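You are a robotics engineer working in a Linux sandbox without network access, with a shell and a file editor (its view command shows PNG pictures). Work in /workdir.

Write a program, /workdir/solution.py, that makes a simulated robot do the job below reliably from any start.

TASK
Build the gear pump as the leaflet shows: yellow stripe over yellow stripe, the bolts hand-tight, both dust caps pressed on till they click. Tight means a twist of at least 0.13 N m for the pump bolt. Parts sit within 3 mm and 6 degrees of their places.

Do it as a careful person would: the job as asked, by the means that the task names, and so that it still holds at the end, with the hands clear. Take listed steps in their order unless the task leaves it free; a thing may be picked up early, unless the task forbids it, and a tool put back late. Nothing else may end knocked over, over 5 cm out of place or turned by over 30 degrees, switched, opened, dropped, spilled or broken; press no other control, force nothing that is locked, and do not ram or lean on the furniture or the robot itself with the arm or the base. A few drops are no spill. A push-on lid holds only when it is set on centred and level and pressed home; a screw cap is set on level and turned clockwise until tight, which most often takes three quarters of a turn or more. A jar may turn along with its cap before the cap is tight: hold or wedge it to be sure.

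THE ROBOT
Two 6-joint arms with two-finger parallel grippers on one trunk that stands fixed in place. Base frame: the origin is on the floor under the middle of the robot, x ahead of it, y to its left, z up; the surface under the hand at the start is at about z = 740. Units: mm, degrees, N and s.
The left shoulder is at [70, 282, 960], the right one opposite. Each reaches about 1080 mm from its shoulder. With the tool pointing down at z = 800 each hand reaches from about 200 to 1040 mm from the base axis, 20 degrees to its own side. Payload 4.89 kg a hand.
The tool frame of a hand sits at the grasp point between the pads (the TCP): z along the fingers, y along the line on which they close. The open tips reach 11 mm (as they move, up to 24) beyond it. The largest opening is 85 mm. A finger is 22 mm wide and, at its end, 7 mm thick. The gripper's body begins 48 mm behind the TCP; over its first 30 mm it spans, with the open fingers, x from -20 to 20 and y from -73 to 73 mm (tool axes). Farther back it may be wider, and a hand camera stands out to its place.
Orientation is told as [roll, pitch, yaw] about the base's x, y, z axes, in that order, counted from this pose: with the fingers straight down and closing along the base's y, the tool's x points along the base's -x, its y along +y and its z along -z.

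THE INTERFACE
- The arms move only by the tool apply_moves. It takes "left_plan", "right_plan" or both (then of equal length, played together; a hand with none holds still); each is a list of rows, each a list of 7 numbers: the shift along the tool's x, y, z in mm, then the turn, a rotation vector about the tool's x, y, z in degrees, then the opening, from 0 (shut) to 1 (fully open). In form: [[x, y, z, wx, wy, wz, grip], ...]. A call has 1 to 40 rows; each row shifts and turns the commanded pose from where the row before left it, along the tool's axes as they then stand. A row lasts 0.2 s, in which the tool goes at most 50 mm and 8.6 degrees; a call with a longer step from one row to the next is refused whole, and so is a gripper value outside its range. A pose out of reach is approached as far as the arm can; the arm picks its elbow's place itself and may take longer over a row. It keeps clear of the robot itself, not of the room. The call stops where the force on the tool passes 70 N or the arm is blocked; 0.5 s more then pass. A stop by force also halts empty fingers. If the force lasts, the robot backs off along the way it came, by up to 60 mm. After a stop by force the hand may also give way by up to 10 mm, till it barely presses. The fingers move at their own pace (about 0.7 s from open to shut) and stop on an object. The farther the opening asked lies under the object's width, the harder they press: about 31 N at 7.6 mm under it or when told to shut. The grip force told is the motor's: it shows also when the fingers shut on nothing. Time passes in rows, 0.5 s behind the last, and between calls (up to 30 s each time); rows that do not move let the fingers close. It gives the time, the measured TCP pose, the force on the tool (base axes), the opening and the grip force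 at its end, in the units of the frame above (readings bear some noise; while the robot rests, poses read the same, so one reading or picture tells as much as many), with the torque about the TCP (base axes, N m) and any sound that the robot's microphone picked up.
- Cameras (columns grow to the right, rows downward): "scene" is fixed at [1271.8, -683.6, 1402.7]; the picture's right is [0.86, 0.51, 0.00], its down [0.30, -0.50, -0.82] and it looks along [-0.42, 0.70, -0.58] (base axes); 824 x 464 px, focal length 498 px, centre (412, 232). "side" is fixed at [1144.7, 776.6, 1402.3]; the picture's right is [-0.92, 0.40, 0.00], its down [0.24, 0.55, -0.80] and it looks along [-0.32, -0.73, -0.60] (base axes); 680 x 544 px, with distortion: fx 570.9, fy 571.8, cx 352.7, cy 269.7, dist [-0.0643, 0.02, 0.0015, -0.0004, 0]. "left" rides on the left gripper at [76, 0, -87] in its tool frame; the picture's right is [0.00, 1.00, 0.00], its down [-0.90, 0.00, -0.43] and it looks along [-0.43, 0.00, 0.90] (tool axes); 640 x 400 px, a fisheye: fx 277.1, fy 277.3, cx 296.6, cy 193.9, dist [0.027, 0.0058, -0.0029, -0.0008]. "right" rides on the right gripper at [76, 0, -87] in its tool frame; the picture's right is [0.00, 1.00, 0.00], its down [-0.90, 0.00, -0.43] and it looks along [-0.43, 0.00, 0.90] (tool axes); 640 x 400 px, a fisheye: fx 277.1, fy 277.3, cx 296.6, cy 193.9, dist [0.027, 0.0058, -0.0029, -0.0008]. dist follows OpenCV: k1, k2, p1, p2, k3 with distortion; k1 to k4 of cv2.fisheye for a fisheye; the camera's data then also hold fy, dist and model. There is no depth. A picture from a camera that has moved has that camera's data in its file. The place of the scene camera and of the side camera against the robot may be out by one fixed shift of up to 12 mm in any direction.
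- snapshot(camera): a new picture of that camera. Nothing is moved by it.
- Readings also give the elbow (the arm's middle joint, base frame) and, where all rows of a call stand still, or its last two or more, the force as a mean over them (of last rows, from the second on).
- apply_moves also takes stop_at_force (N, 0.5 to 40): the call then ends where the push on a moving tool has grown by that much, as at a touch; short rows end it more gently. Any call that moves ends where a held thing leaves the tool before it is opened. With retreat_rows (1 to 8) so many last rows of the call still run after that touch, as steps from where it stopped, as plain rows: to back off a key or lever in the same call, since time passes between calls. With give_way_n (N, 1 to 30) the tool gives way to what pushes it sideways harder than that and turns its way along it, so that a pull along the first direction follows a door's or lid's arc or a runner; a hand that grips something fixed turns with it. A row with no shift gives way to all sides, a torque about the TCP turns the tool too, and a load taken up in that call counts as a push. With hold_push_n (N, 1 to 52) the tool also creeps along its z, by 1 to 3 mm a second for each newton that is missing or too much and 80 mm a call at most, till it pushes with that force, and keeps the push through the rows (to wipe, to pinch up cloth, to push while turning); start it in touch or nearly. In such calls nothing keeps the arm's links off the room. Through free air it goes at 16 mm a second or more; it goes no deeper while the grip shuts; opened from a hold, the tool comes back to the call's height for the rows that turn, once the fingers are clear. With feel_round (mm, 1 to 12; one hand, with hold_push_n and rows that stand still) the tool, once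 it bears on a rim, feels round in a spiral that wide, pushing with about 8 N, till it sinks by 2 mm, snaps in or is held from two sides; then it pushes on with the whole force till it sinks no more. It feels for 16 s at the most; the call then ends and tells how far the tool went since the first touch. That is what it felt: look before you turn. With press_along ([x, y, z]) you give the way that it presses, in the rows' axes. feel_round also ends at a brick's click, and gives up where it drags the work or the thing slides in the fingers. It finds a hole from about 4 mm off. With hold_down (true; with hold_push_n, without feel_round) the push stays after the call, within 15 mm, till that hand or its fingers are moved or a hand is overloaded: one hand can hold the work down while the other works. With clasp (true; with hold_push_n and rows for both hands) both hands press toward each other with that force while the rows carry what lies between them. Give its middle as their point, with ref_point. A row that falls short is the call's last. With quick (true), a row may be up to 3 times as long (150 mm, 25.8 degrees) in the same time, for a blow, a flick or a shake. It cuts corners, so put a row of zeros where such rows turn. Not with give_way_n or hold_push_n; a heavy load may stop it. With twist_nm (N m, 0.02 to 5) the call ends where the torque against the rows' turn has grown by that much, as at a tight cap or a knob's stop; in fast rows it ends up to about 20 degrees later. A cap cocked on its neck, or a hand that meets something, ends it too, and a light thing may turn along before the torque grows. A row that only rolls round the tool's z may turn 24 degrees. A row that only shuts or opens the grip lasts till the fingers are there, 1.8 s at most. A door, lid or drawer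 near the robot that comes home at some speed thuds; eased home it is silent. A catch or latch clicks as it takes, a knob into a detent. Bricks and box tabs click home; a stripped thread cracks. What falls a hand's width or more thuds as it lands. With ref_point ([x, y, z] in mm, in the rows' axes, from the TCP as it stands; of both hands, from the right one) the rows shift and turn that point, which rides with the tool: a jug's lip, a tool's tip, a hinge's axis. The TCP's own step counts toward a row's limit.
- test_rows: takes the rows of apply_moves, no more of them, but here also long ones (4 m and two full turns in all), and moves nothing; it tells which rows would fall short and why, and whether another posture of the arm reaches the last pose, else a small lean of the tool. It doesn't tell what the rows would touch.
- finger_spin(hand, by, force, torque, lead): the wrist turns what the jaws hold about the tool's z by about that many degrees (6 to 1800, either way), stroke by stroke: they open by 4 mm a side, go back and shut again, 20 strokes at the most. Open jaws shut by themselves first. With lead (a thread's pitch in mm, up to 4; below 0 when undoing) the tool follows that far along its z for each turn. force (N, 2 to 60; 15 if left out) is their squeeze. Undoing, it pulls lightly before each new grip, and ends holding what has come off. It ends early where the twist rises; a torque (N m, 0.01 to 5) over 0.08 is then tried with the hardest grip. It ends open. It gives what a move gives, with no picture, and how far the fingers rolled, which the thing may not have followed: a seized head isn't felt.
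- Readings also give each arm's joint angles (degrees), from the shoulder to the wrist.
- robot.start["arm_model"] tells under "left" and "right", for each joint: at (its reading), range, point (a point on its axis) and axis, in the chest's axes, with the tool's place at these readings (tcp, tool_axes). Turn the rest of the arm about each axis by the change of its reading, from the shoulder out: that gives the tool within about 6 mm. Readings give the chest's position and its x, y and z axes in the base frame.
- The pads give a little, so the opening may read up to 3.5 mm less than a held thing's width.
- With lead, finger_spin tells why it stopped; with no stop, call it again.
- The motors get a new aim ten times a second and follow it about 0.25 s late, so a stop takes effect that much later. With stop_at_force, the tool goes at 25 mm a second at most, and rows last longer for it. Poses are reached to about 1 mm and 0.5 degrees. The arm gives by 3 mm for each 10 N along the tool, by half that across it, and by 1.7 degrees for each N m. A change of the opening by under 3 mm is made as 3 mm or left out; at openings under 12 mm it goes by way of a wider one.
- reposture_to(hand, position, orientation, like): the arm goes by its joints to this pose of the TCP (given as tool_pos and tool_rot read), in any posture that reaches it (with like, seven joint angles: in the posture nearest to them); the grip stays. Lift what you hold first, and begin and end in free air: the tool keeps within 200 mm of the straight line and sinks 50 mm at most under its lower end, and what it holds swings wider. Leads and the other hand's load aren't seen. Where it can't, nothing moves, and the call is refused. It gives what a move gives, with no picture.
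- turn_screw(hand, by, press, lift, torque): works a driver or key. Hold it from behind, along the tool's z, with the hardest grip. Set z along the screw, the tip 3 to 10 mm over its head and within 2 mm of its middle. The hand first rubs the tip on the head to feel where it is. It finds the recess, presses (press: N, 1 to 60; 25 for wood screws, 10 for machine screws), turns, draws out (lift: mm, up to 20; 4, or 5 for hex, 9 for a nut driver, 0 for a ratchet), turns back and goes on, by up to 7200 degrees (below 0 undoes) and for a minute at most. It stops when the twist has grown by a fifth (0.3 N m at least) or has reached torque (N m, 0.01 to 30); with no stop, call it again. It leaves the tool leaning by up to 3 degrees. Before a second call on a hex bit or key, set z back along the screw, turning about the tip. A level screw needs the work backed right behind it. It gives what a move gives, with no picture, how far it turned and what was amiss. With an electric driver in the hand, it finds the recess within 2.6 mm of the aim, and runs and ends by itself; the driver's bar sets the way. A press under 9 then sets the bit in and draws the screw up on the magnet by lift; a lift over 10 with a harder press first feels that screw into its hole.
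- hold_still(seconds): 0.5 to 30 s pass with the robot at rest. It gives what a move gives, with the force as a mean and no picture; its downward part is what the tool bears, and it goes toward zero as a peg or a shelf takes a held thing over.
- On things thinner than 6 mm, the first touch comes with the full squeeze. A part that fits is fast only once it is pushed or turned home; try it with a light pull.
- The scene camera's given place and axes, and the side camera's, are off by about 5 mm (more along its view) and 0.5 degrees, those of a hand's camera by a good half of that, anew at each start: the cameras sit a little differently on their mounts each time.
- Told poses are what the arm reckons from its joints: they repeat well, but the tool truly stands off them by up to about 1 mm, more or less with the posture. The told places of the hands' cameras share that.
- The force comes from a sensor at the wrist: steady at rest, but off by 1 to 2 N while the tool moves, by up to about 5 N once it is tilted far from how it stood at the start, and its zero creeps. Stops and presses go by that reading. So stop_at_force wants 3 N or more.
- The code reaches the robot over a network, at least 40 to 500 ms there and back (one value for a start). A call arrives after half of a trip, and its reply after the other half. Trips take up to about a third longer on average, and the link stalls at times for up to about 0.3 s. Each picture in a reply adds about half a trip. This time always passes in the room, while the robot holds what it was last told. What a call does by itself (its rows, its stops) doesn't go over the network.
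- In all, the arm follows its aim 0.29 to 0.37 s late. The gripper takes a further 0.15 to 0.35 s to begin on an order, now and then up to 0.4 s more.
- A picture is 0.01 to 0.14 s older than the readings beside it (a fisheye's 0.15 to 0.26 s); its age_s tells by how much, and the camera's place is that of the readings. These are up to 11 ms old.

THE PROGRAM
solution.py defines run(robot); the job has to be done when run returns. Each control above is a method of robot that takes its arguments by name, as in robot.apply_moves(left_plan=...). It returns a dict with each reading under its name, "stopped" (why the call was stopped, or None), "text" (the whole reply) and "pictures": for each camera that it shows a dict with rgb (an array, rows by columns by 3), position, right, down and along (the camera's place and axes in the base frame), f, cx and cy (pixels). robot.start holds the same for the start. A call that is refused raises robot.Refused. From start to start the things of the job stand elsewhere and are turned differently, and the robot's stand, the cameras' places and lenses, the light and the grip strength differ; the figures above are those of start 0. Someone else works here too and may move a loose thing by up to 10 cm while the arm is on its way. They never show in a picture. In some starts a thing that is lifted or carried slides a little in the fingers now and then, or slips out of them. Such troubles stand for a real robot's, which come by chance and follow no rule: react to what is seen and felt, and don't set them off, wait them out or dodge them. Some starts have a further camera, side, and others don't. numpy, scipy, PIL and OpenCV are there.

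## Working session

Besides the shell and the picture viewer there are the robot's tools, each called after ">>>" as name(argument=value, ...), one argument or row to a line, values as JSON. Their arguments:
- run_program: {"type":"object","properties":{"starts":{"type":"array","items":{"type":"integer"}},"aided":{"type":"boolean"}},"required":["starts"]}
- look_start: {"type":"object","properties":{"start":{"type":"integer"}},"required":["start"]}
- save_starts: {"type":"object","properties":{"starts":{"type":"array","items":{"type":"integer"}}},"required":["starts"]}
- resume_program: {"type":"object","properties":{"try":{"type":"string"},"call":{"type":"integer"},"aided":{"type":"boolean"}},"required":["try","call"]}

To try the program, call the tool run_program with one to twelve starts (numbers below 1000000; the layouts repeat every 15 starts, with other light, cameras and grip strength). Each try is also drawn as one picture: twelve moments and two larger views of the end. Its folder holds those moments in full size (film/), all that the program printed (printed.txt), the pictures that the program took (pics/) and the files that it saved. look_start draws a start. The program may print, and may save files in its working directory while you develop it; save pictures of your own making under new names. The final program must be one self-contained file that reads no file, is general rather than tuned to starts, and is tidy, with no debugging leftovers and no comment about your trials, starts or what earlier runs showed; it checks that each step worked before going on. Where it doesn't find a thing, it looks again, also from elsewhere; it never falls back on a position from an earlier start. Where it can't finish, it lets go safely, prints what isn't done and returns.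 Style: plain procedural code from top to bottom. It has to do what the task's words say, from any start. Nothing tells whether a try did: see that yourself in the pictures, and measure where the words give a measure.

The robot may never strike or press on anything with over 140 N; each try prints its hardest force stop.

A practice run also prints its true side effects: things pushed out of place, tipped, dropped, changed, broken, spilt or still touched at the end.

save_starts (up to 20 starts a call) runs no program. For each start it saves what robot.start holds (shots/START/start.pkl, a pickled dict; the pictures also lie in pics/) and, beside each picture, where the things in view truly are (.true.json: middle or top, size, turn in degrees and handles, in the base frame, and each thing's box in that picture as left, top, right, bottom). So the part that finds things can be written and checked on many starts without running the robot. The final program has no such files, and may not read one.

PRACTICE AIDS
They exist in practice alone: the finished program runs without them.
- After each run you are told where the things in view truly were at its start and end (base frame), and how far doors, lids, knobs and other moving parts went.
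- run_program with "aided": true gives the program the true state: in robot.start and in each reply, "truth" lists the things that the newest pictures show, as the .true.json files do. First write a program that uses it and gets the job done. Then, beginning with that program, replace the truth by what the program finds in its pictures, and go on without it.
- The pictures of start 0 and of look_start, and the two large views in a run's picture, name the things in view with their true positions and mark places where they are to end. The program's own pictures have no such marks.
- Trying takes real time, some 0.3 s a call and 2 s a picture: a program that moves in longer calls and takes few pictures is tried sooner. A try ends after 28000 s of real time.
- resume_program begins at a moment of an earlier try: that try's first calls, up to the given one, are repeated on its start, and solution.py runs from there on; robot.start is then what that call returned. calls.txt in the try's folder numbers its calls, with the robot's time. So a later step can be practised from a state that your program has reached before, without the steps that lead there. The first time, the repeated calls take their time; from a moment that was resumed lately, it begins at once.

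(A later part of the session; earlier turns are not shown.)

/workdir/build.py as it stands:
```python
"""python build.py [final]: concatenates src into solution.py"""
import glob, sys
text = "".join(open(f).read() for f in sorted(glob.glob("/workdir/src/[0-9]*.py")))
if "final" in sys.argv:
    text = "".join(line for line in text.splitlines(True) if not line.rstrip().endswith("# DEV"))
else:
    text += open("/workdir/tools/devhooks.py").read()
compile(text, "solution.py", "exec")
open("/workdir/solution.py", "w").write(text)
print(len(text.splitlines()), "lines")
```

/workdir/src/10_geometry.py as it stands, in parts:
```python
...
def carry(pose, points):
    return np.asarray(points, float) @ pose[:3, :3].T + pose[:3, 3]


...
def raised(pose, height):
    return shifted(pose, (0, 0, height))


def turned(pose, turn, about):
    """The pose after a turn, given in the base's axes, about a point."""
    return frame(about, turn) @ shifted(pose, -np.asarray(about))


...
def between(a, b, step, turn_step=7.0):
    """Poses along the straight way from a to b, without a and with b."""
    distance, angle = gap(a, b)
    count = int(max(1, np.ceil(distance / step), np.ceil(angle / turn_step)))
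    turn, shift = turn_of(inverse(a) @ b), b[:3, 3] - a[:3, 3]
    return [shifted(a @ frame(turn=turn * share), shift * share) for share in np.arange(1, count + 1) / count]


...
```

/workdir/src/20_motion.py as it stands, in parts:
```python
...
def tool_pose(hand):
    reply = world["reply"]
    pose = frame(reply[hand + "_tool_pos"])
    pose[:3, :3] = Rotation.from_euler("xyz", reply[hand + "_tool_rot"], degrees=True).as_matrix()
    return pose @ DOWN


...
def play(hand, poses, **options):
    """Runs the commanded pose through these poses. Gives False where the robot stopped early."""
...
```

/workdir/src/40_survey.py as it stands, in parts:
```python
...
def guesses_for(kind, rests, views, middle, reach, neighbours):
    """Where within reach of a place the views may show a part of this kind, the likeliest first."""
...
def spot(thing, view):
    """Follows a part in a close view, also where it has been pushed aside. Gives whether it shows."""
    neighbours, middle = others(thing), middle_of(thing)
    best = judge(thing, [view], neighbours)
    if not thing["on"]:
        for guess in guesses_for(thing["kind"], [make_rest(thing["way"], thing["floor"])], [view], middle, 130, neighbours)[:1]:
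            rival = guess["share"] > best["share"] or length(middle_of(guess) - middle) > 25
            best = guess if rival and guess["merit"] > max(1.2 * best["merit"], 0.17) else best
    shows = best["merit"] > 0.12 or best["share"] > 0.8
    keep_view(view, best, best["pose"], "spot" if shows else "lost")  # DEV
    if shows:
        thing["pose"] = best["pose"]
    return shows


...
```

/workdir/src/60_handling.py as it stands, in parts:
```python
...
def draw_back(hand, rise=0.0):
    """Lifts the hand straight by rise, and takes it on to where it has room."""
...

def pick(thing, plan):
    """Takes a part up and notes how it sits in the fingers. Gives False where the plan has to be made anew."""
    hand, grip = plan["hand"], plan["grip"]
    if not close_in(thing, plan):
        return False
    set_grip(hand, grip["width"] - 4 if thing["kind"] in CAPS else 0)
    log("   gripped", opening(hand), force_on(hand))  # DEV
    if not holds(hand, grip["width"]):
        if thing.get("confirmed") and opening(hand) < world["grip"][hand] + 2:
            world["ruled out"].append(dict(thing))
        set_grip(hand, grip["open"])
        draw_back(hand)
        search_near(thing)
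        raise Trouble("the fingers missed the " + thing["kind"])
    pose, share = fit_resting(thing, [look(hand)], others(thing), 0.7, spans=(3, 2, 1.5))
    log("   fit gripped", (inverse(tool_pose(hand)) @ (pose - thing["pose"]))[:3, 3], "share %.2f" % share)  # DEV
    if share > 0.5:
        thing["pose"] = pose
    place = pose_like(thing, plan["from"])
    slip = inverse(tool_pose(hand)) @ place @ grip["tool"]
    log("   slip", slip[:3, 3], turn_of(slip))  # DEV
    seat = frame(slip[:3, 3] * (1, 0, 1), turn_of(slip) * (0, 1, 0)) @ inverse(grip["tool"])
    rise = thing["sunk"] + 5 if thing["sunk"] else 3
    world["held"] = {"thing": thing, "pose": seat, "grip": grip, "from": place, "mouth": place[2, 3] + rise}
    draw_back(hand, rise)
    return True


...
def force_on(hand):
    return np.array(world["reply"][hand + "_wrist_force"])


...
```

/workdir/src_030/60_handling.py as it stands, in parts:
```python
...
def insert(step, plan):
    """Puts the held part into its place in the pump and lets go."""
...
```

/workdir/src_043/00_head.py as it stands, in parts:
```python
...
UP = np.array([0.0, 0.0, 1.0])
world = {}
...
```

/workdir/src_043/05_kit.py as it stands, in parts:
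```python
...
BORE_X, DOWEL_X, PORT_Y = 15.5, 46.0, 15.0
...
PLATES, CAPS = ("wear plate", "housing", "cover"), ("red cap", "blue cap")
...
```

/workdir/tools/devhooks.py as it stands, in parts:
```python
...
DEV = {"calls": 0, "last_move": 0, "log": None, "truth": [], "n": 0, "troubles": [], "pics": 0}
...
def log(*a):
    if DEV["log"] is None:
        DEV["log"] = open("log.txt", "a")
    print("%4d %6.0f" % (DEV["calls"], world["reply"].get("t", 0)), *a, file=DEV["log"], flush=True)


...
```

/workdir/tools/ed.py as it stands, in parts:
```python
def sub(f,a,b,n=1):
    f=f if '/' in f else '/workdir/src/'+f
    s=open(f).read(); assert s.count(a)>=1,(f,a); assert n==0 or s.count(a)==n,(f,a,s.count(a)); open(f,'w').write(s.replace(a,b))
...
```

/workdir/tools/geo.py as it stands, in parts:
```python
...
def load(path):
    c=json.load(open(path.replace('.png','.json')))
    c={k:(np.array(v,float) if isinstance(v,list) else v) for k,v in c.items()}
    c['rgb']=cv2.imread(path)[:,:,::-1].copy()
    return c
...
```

```bash
cd /workdir && ls runs/044_start125 | head -30; grep -n "caught\|plan\|gripped\|slip\|found" runs/044_start125/log.txt | sed -n 1,60p | cut -c1-220; sed -n 272,286p runs/044_start125/calls.txt | cut -c1-200
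```

```text
calls.txt
film
film.png
log.txt
pics
printed.txt
s0003.pkl
s0006.pkl
s0009.pkl
s0012.pkl
s0015.pkl
s0018.pkl
s0021.pkl
s0024.pkl
s0028.pkl
s0031.pkl
s0034.pkl
s0037.pkl
s0040.pkl
s0043.pkl
s0046.pkl
s0049.pkl
s0052.pkl
s0055.pkl
s0058.pkl
s0061.pkl
s0064.pkl
s0067.pkl
s0070.pkl
s0073.pkl
39: 123    230    found bushing upright 740.0 [1044.97  178.27  750.  ] axis [-0. -0.  1.] merit 0.52 share 0.81 False true [1045.  178.  750.]
40: 123    230   plan bolt [1012.18   79.14  747.78] lying fetch left tilt 30 cost 11.1 lying [620.  413.  744.6]
46: 126    247   plan bolt [1011.7    80.09  747.78] lying swing left tilt 43 cost 6.3  [1040.22   57.96  744.6 ]
69: 155    315    found bolt lying 740.0 [1023.9    79.38  747.78] axis [-0.63  0.77  0.08] merit 0.58 share 0.85 False true [924. 164. 747.] tilt 86
71: 156    329   plan bushing [1044.97  178.27  750.  ] upright fit left tilt 28 cost 3.1  [840.25 115.33 790.24]
76: 164    341    gripped 19.6 [-1.5  1.4  0.9]
77: 166    342    fit gripped [-0.61 -0.09  0.32] share 0.56
78: 166    342    slip [-0.75 -0.34  0.33] [-0.14 -0.   -0.27]
84: 178    366   plan bushing [706.77 182.29 750.  ] upright fit left tilt 10 cost 1.5  [840.21  84.33 790.24]
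91: 186    384    gripped 20.0 [ 0.6 -0.4  0.6]
92: 188    385    fit gripped [-0.15  0.41 -0.02] share 0.78
93: 188    385    slip [-0.17 -0.09  0.1 ] [ 0.2  0.2 -0. ]
99: 200    408   plan dowel [950.7 240.3 799. ] upright fit left tilt 20 cost 1.8  [840.29 145.83 790.24]
104: 208    421    gripped 8.0 [0.1 0.1 0.5]
105: 210    422    fit gripped [ 0.03 -0.14  0.01] share 0.69
106: 210    422    slip [-0.56  0.31  0.31] [ 0.03  0.   -0.09]
112: 222    448   plan dowel [950.7 280.8 799. ] upright fit left tilt 20 cost 1.9  [840.17  53.83 790.24]
117: 230    460    gripped 8.0 [ 0.7 -0.4  0.4]
118: 232    462    fit gripped [-0.03  0.09 -0.01] share 0.67
119: 232    462    slip [0.31 0.5  0.31] [-0.17  0.2  -0.09]
125: 244    488   plan wear plate [862.19 389.97 753.  ] upright fit left tilt 36 cost 3.3  [840.23  99.83 802.24]
133: 252    504    gripped 58.0 [ 1.1 -0.6  1.1]
134: 254    505    fit gripped [-0.26 -0.18 -0.19] share 0.85
135: 254    505    slip [0.21 0.   0.39] [-0.05  0.   -0.07]
188: 278    553    found wear plate upright 819.0840509201871 [840.43 102.19 834.06] axis [0.01 0.2  0.98] merit 0.78 share 0.96 False true [840. 102. 834.] tilt 12
189: 278    553   plan wear plate [840.43 102.19 834.06] upright fit left tilt 22 cost 1.1  [840.23  99.83 802.24]
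194: 286    578    gripped 58.0 [ 0.7 -0.1  0.7]
195: 288    579    fit gripped [0.04 0.68 0.02] share 0.87
196: 288    579    slip [0.6  0.26 0.03] [-0.07 -0.02  0.4 ]
197: 289    580   TROUBLE the hand is caught @ place_part>move_part>fit>pick>draw_back
198: 290    582   TROUBLE the hand is caught @ recover>draw_back
199: 291    584   TROUBLE the hand is caught @ recover>draw_back
255: 313    624    found wear plate upright 818.8678310475755 [840.29 102.29 834.11] axis [0.01 0.21 0.98] merit 0.78 share 0.97 False true [840. 103. 834.] tilt 12
256: 313    624   plan wear plate [840.29 102.29 834.11] upright fit left tilt 2 cost 1.2  [840.23  99.83 802.24]
261: 321    648    gripped 58.0 [ 0.7 -2.9  0. ]
262: 323    649    fit gripped [ 0.33  0.34 -0.01] share 0.84
263: 323    649    slip [0.61 0.32 0.07] [ 0.14  0.15 -0.21]
264: 324    651   TROUBLE the hand is caught @ place_part>move_part>fit>pick>draw_back
265: 325    652   TROUBLE the hand is caught @ recover>draw_back
266: 326    654   TROUBLE the hand is caught @ recover>draw_back
321: 348    694    found wear plate upright 818.2960043808341 [840.24 102.4  833.76] axis [0.01 0.21 0.98] merit 0.78 share 0.97 False true [840. 103. 834.] tilt 12
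272 545.0 s snapshot
273 547.6 s apply_moves
274 548.7 s hold_still
275 548.8 s snapshot
276 552.0 s apply_moves
277 553.1 s hold_still
278 553.2 s snapshot
279 568.1 s apply_moves
280 569.1 s hold_still
281 569.3 s snapshot
282 572.2 s apply_moves
283 573.3 s hold_still
284 573.4 s snapshot
285 575.5 s apply_moves
286 577.6 s apply_moves
```

```bash
cd /workdir && cat tools/devhooks.py; cat src/10_geometry.py | sed -n 1,110p
```

```text
# ---- development hooks
import os, sys, json, pickle, time, traceback
np.set_printoptions(precision=2, suppress=True, linewidth=200)
DEV = {"calls": 0, "last_move": 0, "log": None, "truth": [], "n": 0, "troubles": [], "pics": 0}
NAMES = {'bronze bushing': 'bushing', 'dowel pin': 'dowel', 'gear housing': 'housing', 'pump cover': 'cover', 'blue dust cap': 'blue cap', 'red dust cap': 'red cap', 'pump bolt': 'bolt'}


def log(*a):
    if DEV["log"] is None:
        DEV["log"] = open("log.txt", "a")
    print("%4d %6.0f" % (DEV["calls"], world["reply"].get("t", 0)), *a, file=DEV["log"], flush=True)


class Watch:
    def __init__(self, robot):
        self.robot, self.start, self.Refused = robot, robot.start, robot.Refused

    def __getattr__(self, name):
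        def call(**k):
            DEV["calls"] += 1
            r = getattr(self.robot, name)(**k)
            if name == "apply_moves":
                DEV["last_move"] = DEV["calls"]
            if name == "snapshot":
                DEV["pics"] += 1
            if r.get("truth"):
                DEV["truth"] = r["truth"]
            if r.get("heard") or (r.get("stopped") and not k.get("stop_at_force")) or (r.get("stopped") and "push" not in r["stopped"] and "force" not in r["stopped"]):
                log("   !!", name, "stopped:", r.get("stopped"), "heard:", r.get("heard"), r.get((world["busy"] or "left") + "_tool_pos") if "left the" in str(r.get("stopped")) else "")
            odd = {key: v for key, v in r.items() if "reach" in key or "short" in key or "leant" in key}
            if odd:
                log("   !!", odd)
            return r
        return call


def watch(robot):
    return Watch(robot)


def true_near(thing):
    T = DEV["truth"]
    T = T.get("things", []) if isinstance(T, dict) else T
    T = [t for t in T if isinstance(t, dict) and NAMES.get(t.get("name"), t.get("name")) == thing["kind"] and "centre" in t]
    t = min(T, key=lambda t: length(np.array(t["centre"]) - middle_of(thing)), default=None)
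    return "true %s%s" % (np.array(t["centre"]), " tilt %s" % t["tilt"] if t["tilt"] else "") if t else ""


def log_true(thing, tool, pose):
    T = DEV["truth"]
    T = T.get("things", []) if isinstance(T, dict) else T
    T = [t for t in T if NAMES.get(t.get("name"), t.get("name")) == thing["kind"]]
    mid = carry(tool @ pose, thing["middle"])
    if T:
        t = min(T, key=lambda t: length(np.array(t["centre"]) - mid))
        off = np.array(t["centre"]) - mid
        log("   true in hand: world", off, "tool", off @ tool[:3, :3], "tilt", t["tilt"], "SLID" if 1.9 < length(off) < 40 else "")


def log_trouble():
    tb = traceback.extract_tb(sys.exc_info()[2])
    text = str(sys.exc_info()[1]) + " @ " + ">".join(f.name for f in tb[1:]) + ("" if sys.exc_info()[0] is Trouble else " CRASH " + traceback.format_exc())
    DEV["troubles"].append((len(STEPS) - len(world["steps"]), text))
    log("  TROUBLE", text)


def log_map():
    for t in world["things"]:
        log("  map", t["kind"], middle_of(t), "%.0f" % yaw_of(t["pose"]), "%.2f" % t.get("score", 0))


def keep_view(view, thing, pose, name):
    points = outline_of(thing, pose, eye_of(view), [])[0]
    if not len(points):
        return
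    uv = project(view, carry(pose, points))
    c, h = (uv.min(0) + uv.max(0)) / 2, (uv.max(0) - uv.min(0)).max() / 2 + 12
    s = 200 / h
    M = np.array([[s, 0, -(c[0] - h) * s], [0, s, -(c[1] - h) * s]])
    im = cv2.warpAffine(np.ascontiguousarray(np.clip(view["rgb"] * (105, 125, 110), 0, 255).astype(np.uint8)[:, :, ::-1]), M, (400, 400), flags=cv2.INTER_CUBIC)
    for q in uv @ M[:, :2].T + M[:, 2]:
        cv2.circle(im, (int(round(q[0])), int(round(q[1]))), 1, (255, 0, 255), -1)
    cv2.imwrite("v%04d_%s_%s.jpg" % (DEV["calls"], name, thing["kind"].replace(" ", "")), im)


def state():
    return {k: v for k, v in world.items() if k not in ("robot", "reply")}


def checkpoint(n):
    if DEV["last_move"] != DEV["calls"]:
        play(world["busy"] or "left", [world["aim"][world["busy"] or "left"]])
    pickle.dump((state(), DEV["calls"]), open("w%02d.pkl" % n if n >= 0 else "wmap.pkl", "wb"))
    log("STEP", n, world["steps"][0][0], "cpu %.0f" % time.process_time())
    if n == DEV.get("stop"):
        raise Trouble("dev stop")


def resumed():
    if os.path.exists("/workdir/dev.json"):
        DEV.update(json.load(open("/workdir/dev.json")))
    if world["reply"].get("t", 0) < 1:
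        return False
    for path in DEV["resume"].split():
        saved, DEV["calls"] = pickle.load(open(path, "rb"))
        if all(gap(saved["aim"][h], tool_pose(h))[0] < 2.5 for h in SIDE):
            break
    log("resumed", path)
    DEV["skip early"] = "wmap" not in path
    DEV["last_move"] = DEV["calls"]
    world.update(saved)
    upgrade()
    return True


def upgrade():
    world.setdefault("surveys", 1)
    for t in world["things"]:
        if t["kind"] == "base":
            t["pieces"] = PIECES["base"]
        if "floor" in t and "on" not in t:
            t.update(make_rest(t["way"], t["floor"], named("tall rack")[0] if t["floor"] > BENCH + 20 and not t["fitted"] else None))
    if not named("rail"):
        world["things"] += [make_thing("rail", flat(x, 0, BENCH), [slab(None, 70, 1800, 0, 88)]) for x in world["bench"][:, 0] + (-45, 45)]


def summary():
    log("END", len(world["steps"]), "left; pics", DEV["pics"], "cpu %.0f" % time.process_time())


_look = look


def look(hand):
    view = _look(hand)
    DEV["n"] += 1
    pickle.dump({"hand": hand, "tool": tool_pose(hand), "width": opening(hand), "state": state(), "truth": DEV["truth"]}, open("s%04d.pkl" % DEV["calls"], "wb"))
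    return view


_learn_the_bench, _fetch_early, _do_step, _check_the_map = learn_the_bench, fetch_early, do_step, check_the_map


def learn_the_bench():
    if not resumed():
        _learn_the_bench()
        log_map()
        checkpoint(-1)
    return True


def check_the_map():
    if not DEV.get("skip early"):
        _check_the_map()


def fetch_early():
    if not DEV.get("skip early"):
        _fetch_early()
    if DEV.get("only early"):
        world["steps"] = []


def do_step(step):
    global PATIENCE
    checkpoint(len(STEPS) - len(world["steps"]))
    if not DEV.get("inject"):
        return _do_step(step)
    PATIENCE, DEV["armed"] = 2, int(RNG.uniform() < DEV["inject"].get(step[0], DEV["inject"]["all"])) * DEV.get("again", 1)
    if DEV.get("from"):
        DEV.setdefault("first", DEV["from"][RNG.integers(len(DEV["from"]))])
        DEV["armed"] *= STEPS.index(step) >= DEV["first"]
    try:
        _do_step(step)
    except Trouble:
        log("  GAVE UP")
        if step[0] in PLATES or "gear" in step[0]:
            raise
        if loose(step[0]):
            lost = [t for t in loose(step[0]) if t.get("confirmed")]
            for t in lost[:1]:
                t["kind"] = "lost"


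RNG = np.random.default_rng()
_play, _finish_part = play, finish_part


def play(hand, poses, **options):
    if DEV.get("armed") and world["held"] and sys._getframe(1).f_code.co_name == "travel" and (not DEV.get("near") or sys._getframe(2).f_code.co_name == "fit"):
        DEV["armed"] -= 1
        world["troubles"] = []
        k, grip = int(RNG.integers(len(poses))), world["grip"][hand]
        if DEV.get("near"):
            k = int(RNG.choice(np.nonzero(length(((np.array(poses) @ world["held"]["pose"])[:, :2, 3] - world["pump"][hand][:2, 3])) < DEV["near"])[0]))
        if k > 36:
            _play(hand, poses[:k - 30])
            poses, k = poses[k - 30:], 30
        way = np.array([world["aim"][hand], *poses[:k + 3]])
        steps = inverse(way[:-1]) @ way[1:]
        grips = np.where(np.arange(len(steps)) < k, grip, world["held"]["grip"]["width"] + 12)
        note(world["robot"].apply_moves(**{hand + "_plan": np.c_[steps[:, :3, 3], turn_of(steps), np.minimum(grips / 85, 1)].tolist()}))
        world["aim"][hand], world["grip"][hand] = tool_pose(hand), grips[-1]
        set_grip(hand, grips[-1] + 5)
        log("   INJECT", (tool_pose(hand) @ world["held"]["pose"])[:3, 3], "pump", (inverse(world["pump"][hand]) @ tool_pose(hand) @ world["held"]["pose"])[:3, 3])
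        set_grip(hand, grip)
        return False
    return _play(hand, poses, **options)


def finish_part(step):
    if DEV.get("inject") and step[0] == "bolt":
        return True
    return _finish_part(step)


# ---------------------------------------------------------------- poses and solids

def frame(position=(0, 0, 0), turn=(0, 0, 0)):
    """A 4 x 4 pose from a position and a rotation vector."""
    pose = np.eye(4)
    pose[:3, :3] = cv2.Rodrigues(np.radians(np.array(turn, float)))[0]
    pose[:3, 3] = position
    return pose


def flat(x, y, z, yaw=0.0):
    return frame((x, y, z), (0, 0, yaw))


def pointing(yaw, tilt):
    """The tool pointing down, its fingers swung by tilt away from its camera's side."""
    return flat(0, 0, 0, yaw) @ frame(turn=(0, -tilt, 0)) @ DOWN


def inverse(pose):
    return np.linalg.inv(pose)


def carry(pose, points):
    return np.asarray(points, float) @ pose[:3, :3].T + pose[:3, 3]


def shifted(pose, shift):
    moved = pose.copy()
    moved[..., :3, 3] += shift
    return moved


def raised(pose, height):
    return shifted(pose, (0, 0, height))


def turned(pose, turn, about):
    """The pose after a turn, given in the base's axes, about a point."""
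    return frame(about, turn) @ shifted(pose, -np.asarray(about))


def turn_of(pose):
    return np.degrees(Rotation.from_matrix(pose[..., :3, :3]).as_rotvec())


def yaw_of(pose):
    return np.degrees(np.arctan2(pose[1, 0], pose[0, 0]))


def length(vector):
    return np.sqrt(np.einsum("...i,...i", vector, vector))


def unit(vector):
    return vector / (length(vector)[..., None] + 1e-12)


def ring(radius, count, start=0.0):
    angles = np.radians(start + np.arange(count) * 360 / count)
    return radius * np.stack([np.cos(angles), np.sin(angles), 0 * angles], 1)


def gap(a, b):
    """Distance and angle between two poses."""
    return length(a[..., :3, 3] - b[..., :3, 3]), length(turn_of(inverse(a) @ b))


def between(a, b, step, turn_step=7.0):
    """Poses along the straight way from a to b, without a and with b."""
    distance, angle = gap(a, b)
    count = int(max(1, np.ceil(distance / step), np.ceil(angle / turn_step)))
    turn, shift = turn_of(inverse(a) @ b), b[:3, 3] - a[:3, 3]
    return [shifted(a @ frame(turn=turn * share), shift * share) for share in np.arange(1, count + 1) / count]


def make_thing(kind, pose, pieces=None):
    pieces = pieces or PIECES[kind]
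    low = np.min([piece["middle"] - piece["half"] for piece in pieces], 0)
    high = np.max([piece["middle"] + piece["half"] for piece in pieces], 0)
    return {"kind": kind, "pose": pose, "pieces": pieces, "fitted": False, "middle": (low + high) / 2,
            "corners": np.array(list(itertools.product(*zip(low, high))))}


def middle_of(thing):
    return carry(thing["pose"], thing["middle"])


def end_for_end(thing):
    """The thing's pose after a half turn about the vertical through its middle."""
    return turned(thing["pose"], 180 * UP, middle_of(thing))


def top_of(thing):
    """The height of the upper face of a level thing's first piece."""
    body = thing["pieces"][0]
    return carry(thing["pose"], body["middle"])[2] + body["half"][2]


def height_of(kind):
    return max(piece["middle"][2] + piece["half"][2] for piece in PIECES[kind])


def others(*things):
    return [thing for thing in world["things"] if not any(thing is one for one in things)]


def piece_distance(piece, points):
```

```bash
cd /workdir && cp -r src src_044 && python - <<'E'
import sys; sys.path.insert(0,'tools')
from ed import *
sub('src/60_handling.py', '''def pick(thing, plan):''', '''def ease_off(hand):
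    """Turns a held plate level while lifting its lower end, which frees one that is cocked on a dowel."""
    start = world["aim"][hand]
    pose = start @ world["held"]["pose"]
    low, high = sorted(carry(pose, [(-DOWEL_X, 0, 4), (DOWEL_X, 0, 4)]), key=lambda point: point[2])
    level = raised(turned(start, np.degrees(np.cross(pose[:3, 2], UP)), low), high[2] - low[2])
    play(hand, between(start, level, 1.5, 1), stop_at_force=25)
    log("   eased off", (tool_pose(hand) - level)[:3, 3], force_on(hand), world["reply"]["stopped"])  # DEV


def pick(thing, plan):''')
sub('src/60_handling.py', '''"mouth": place[2, 3] + rise}
    draw_back(hand, rise)''', '''"mouth": place[2, 3] + rise}
    if thing["kind"] in PLATES and thing["sunk"] and 2.5 < np.degrees(np.arccos(min(place[2, 2], 1))) < 20:
        ease_off(hand)
    draw_back(hand, rise)''')
sub('src/40_survey.py', '''    if not thing["on"]:
        for guess in guesses_for(''', '''    tumbled = thing["kind"] in PLATES and thing["way"] != "upright"
    if not thing["on"] and not (tumbled and best["merit"] > 0.17):
        for guess in guesses_for(''')
import pickle
d=pickle.load(open('runs/044_start125/s0281.pkl','rb'))
pickle.dump((d['state'],279),open('/workdir/data/res125.pkl','wb'))
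E
echo '{"resume": "/workdir/data/res125.pkl", "stop": 5}' > dev.json; python build.py; ls runs | tail -3
```

```text
2482 lines
044_start128
044_start129
044_start130
```

>>> resume_program(
  try="044_start125",
  call=279,
  aided=true,
)

```text
start 125: the program ran to its end; ended at 619 s after 26 calls; force stops 0; side effects: none; picture: runs/045_start125/film.png
truly, at the start (base frame, mm): bronze bushing middle [707.0, 182.0, 750.0], turned -150.0 degrees; bronze bushing middle [719.0, 229.0, 750.0], turned 76.0 degrees; bronze bushing middle [1045.0, 178.0, 750.0], turned 108.0 degrees; bronze bushing middle [888.0, 295.0, 750.0], turned 32.0 degrees; dowel pin middle [950.0, 281.0, 799.0], turned -90.0 degrees; dowel pin middle [950.0, 241.0, 799.0], turned -90.0 degrees; drive gear middle [762.0, 292.0, 790.0], turned -165.0 degrees; idler gear middle [950.0, 331.0, 813.0], turned -90.0 degrees; wear plate middle [862.0, 390.0, 753.0], turned -90.0 degrees; gear housing middle [827.0, -92.0, 751.0], turned 36.0 degrees; pump cover middle [1119.0, -302.0, 761.0], turned -157.0 degrees; blue dust cap middle [664.0, -93.0, 749.0], turned -21.0 degrees; red dust cap middle [848.0, -196.0, 749.0], turned -21.0 degrees; pump bolt middle [841.0, 196.0, 752.0], turned 142.0 degrees; pump bolt middle [924.0, 164.0, 747.0], turned 49.0 degrees; pump bolt middle [706.0, -5.0, 748.0], turned 59.0 degrees
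truly, at the end (base frame, mm): bronze bushing middle [840.0, 85.0, 800.0], turned -122.0 degrees; bronze bushing middle [719.0, 229.0, 750.0], turned 76.0 degrees; bronze bushing middle [840.0, 115.0, 800.0], turned 81.0 degrees; bronze bushing middle [888.0, 295.0, 750.0], turned 32.0 degrees; dowel pin middle [840.0, 54.0, 815.0], turned -97.0 degrees; dowel pin middle [840.0, 146.0, 815.0], turned -107.0 degrees; drive gear middle [762.0, 292.0, 790.0], turned -165.0 degrees; idler gear middle [950.0, 331.0, 813.0], turned -90.0 degrees; wear plate middle [840.0, 101.0, 806.0], turned -90.0 degrees; gear housing middle [827.0, -92.0, 751.0], turned 36.0 degrees; pump cover middle [1119.0, -302.0, 761.0], turned -157.0 degrees; blue dust cap middle [664.0, -93.0, 749.0], turned -21.0 degrees; red dust cap middle [848.0, -196.0, 749.0], turned -21.0 degrees; pump bolt middle [841.0, 196.0, 752.0], turned 142.0 degrees; pump bolt middle [924.0, 164.0, 747.0], turned 49.0 degrees; pump bolt middle [706.0, -5.0, 748.0], turned 59.0 degrees
Stopped: dev stop
Not done: idler gear, drive gear, housing, bushing, bushing, cover, bolt, bolt, bolt, bolt, red cap, blue cap
```

```bash
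cd /workdir; cut -c1-220 runs/045_start125/log.txt | grep -v guess
```

```text
 279    568 resumed /workdir/data/res125.pkl
 279    568 STEP 4 wear plate cpu 1
 279    568   plan wear plate [840.43 102.19 834.06] upright fit left tilt 22 cost 1.1  [840.23  99.83 802.24]
 282    571    close in 55.0 upright [840.63 102.25 834.06] moved 0.2 0.1 true [840. 102. 834.] tilt 12
 285    575    close in 22 upright [840.34 102.16 834.06] moved 0.1 0.0 true [840. 102. 834.] tilt 12
 287    580    gripped 58.0 [ 0.9 -0.6  0.4]
 289    581    fit gripped [ 0.08 -0.01  0.03] share 0.91
 289    581    slip [0.81 0.04 0.32] [0.05 0.18 0.34]
 290    584    eased off [ 0.92  0.52 -0.29] [ 0.6  0.2 -3.8] None
 294    590    in hand [ 0.23 -0.02  0.02  0.41  0.02] 0.90 wide [-0.1  -0.18 -0.06  2.09  0.18] 0.91 width 58.0
 294    590    true in hand: world [-0.59  0.64 -0.22] tool [-0.67  0.59  0.11] tilt 2 
 298    603    felt left 1.8 force [ 0.2 -0.7  0.6] moment [0.04 0.08 0.01] off [-0.14  0.79] stopped in row 5 (left hand): the force on the tool changed by as much as was asked; the commanded pose now lies on the row's 
 302    611    touch left over 0.3
 303    613 STEP 5 idler gear cpu 2
 303    613   TROUBLE dev stop @ build>do_step>checkpoint
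 305    619 END 12 left; pics 4 cpu 2
```

```bash
cd /workdir && echo '{}' > dev.json && python build.py; cat tools/lg.sh
```

```text
2482 lines
#!/bin/bash
# lg.sh RUNDIR [grep -v pattern]: compact log
grep -v -E "guess|  map |slip |fit gripped|joint 6 at its end${2:+|$2}" runs/$1/log.txt | sed -E 's/stopped in row [0-9]+ \((left|right) hand\): //; s/the force on the tool changed by as much.*/STOP/; s/; the commanded pose.{0,40}//; s/ +/ /g; s/\[ /[/g; s/ \]/]/g' | cut -c1-${W:-170}
```

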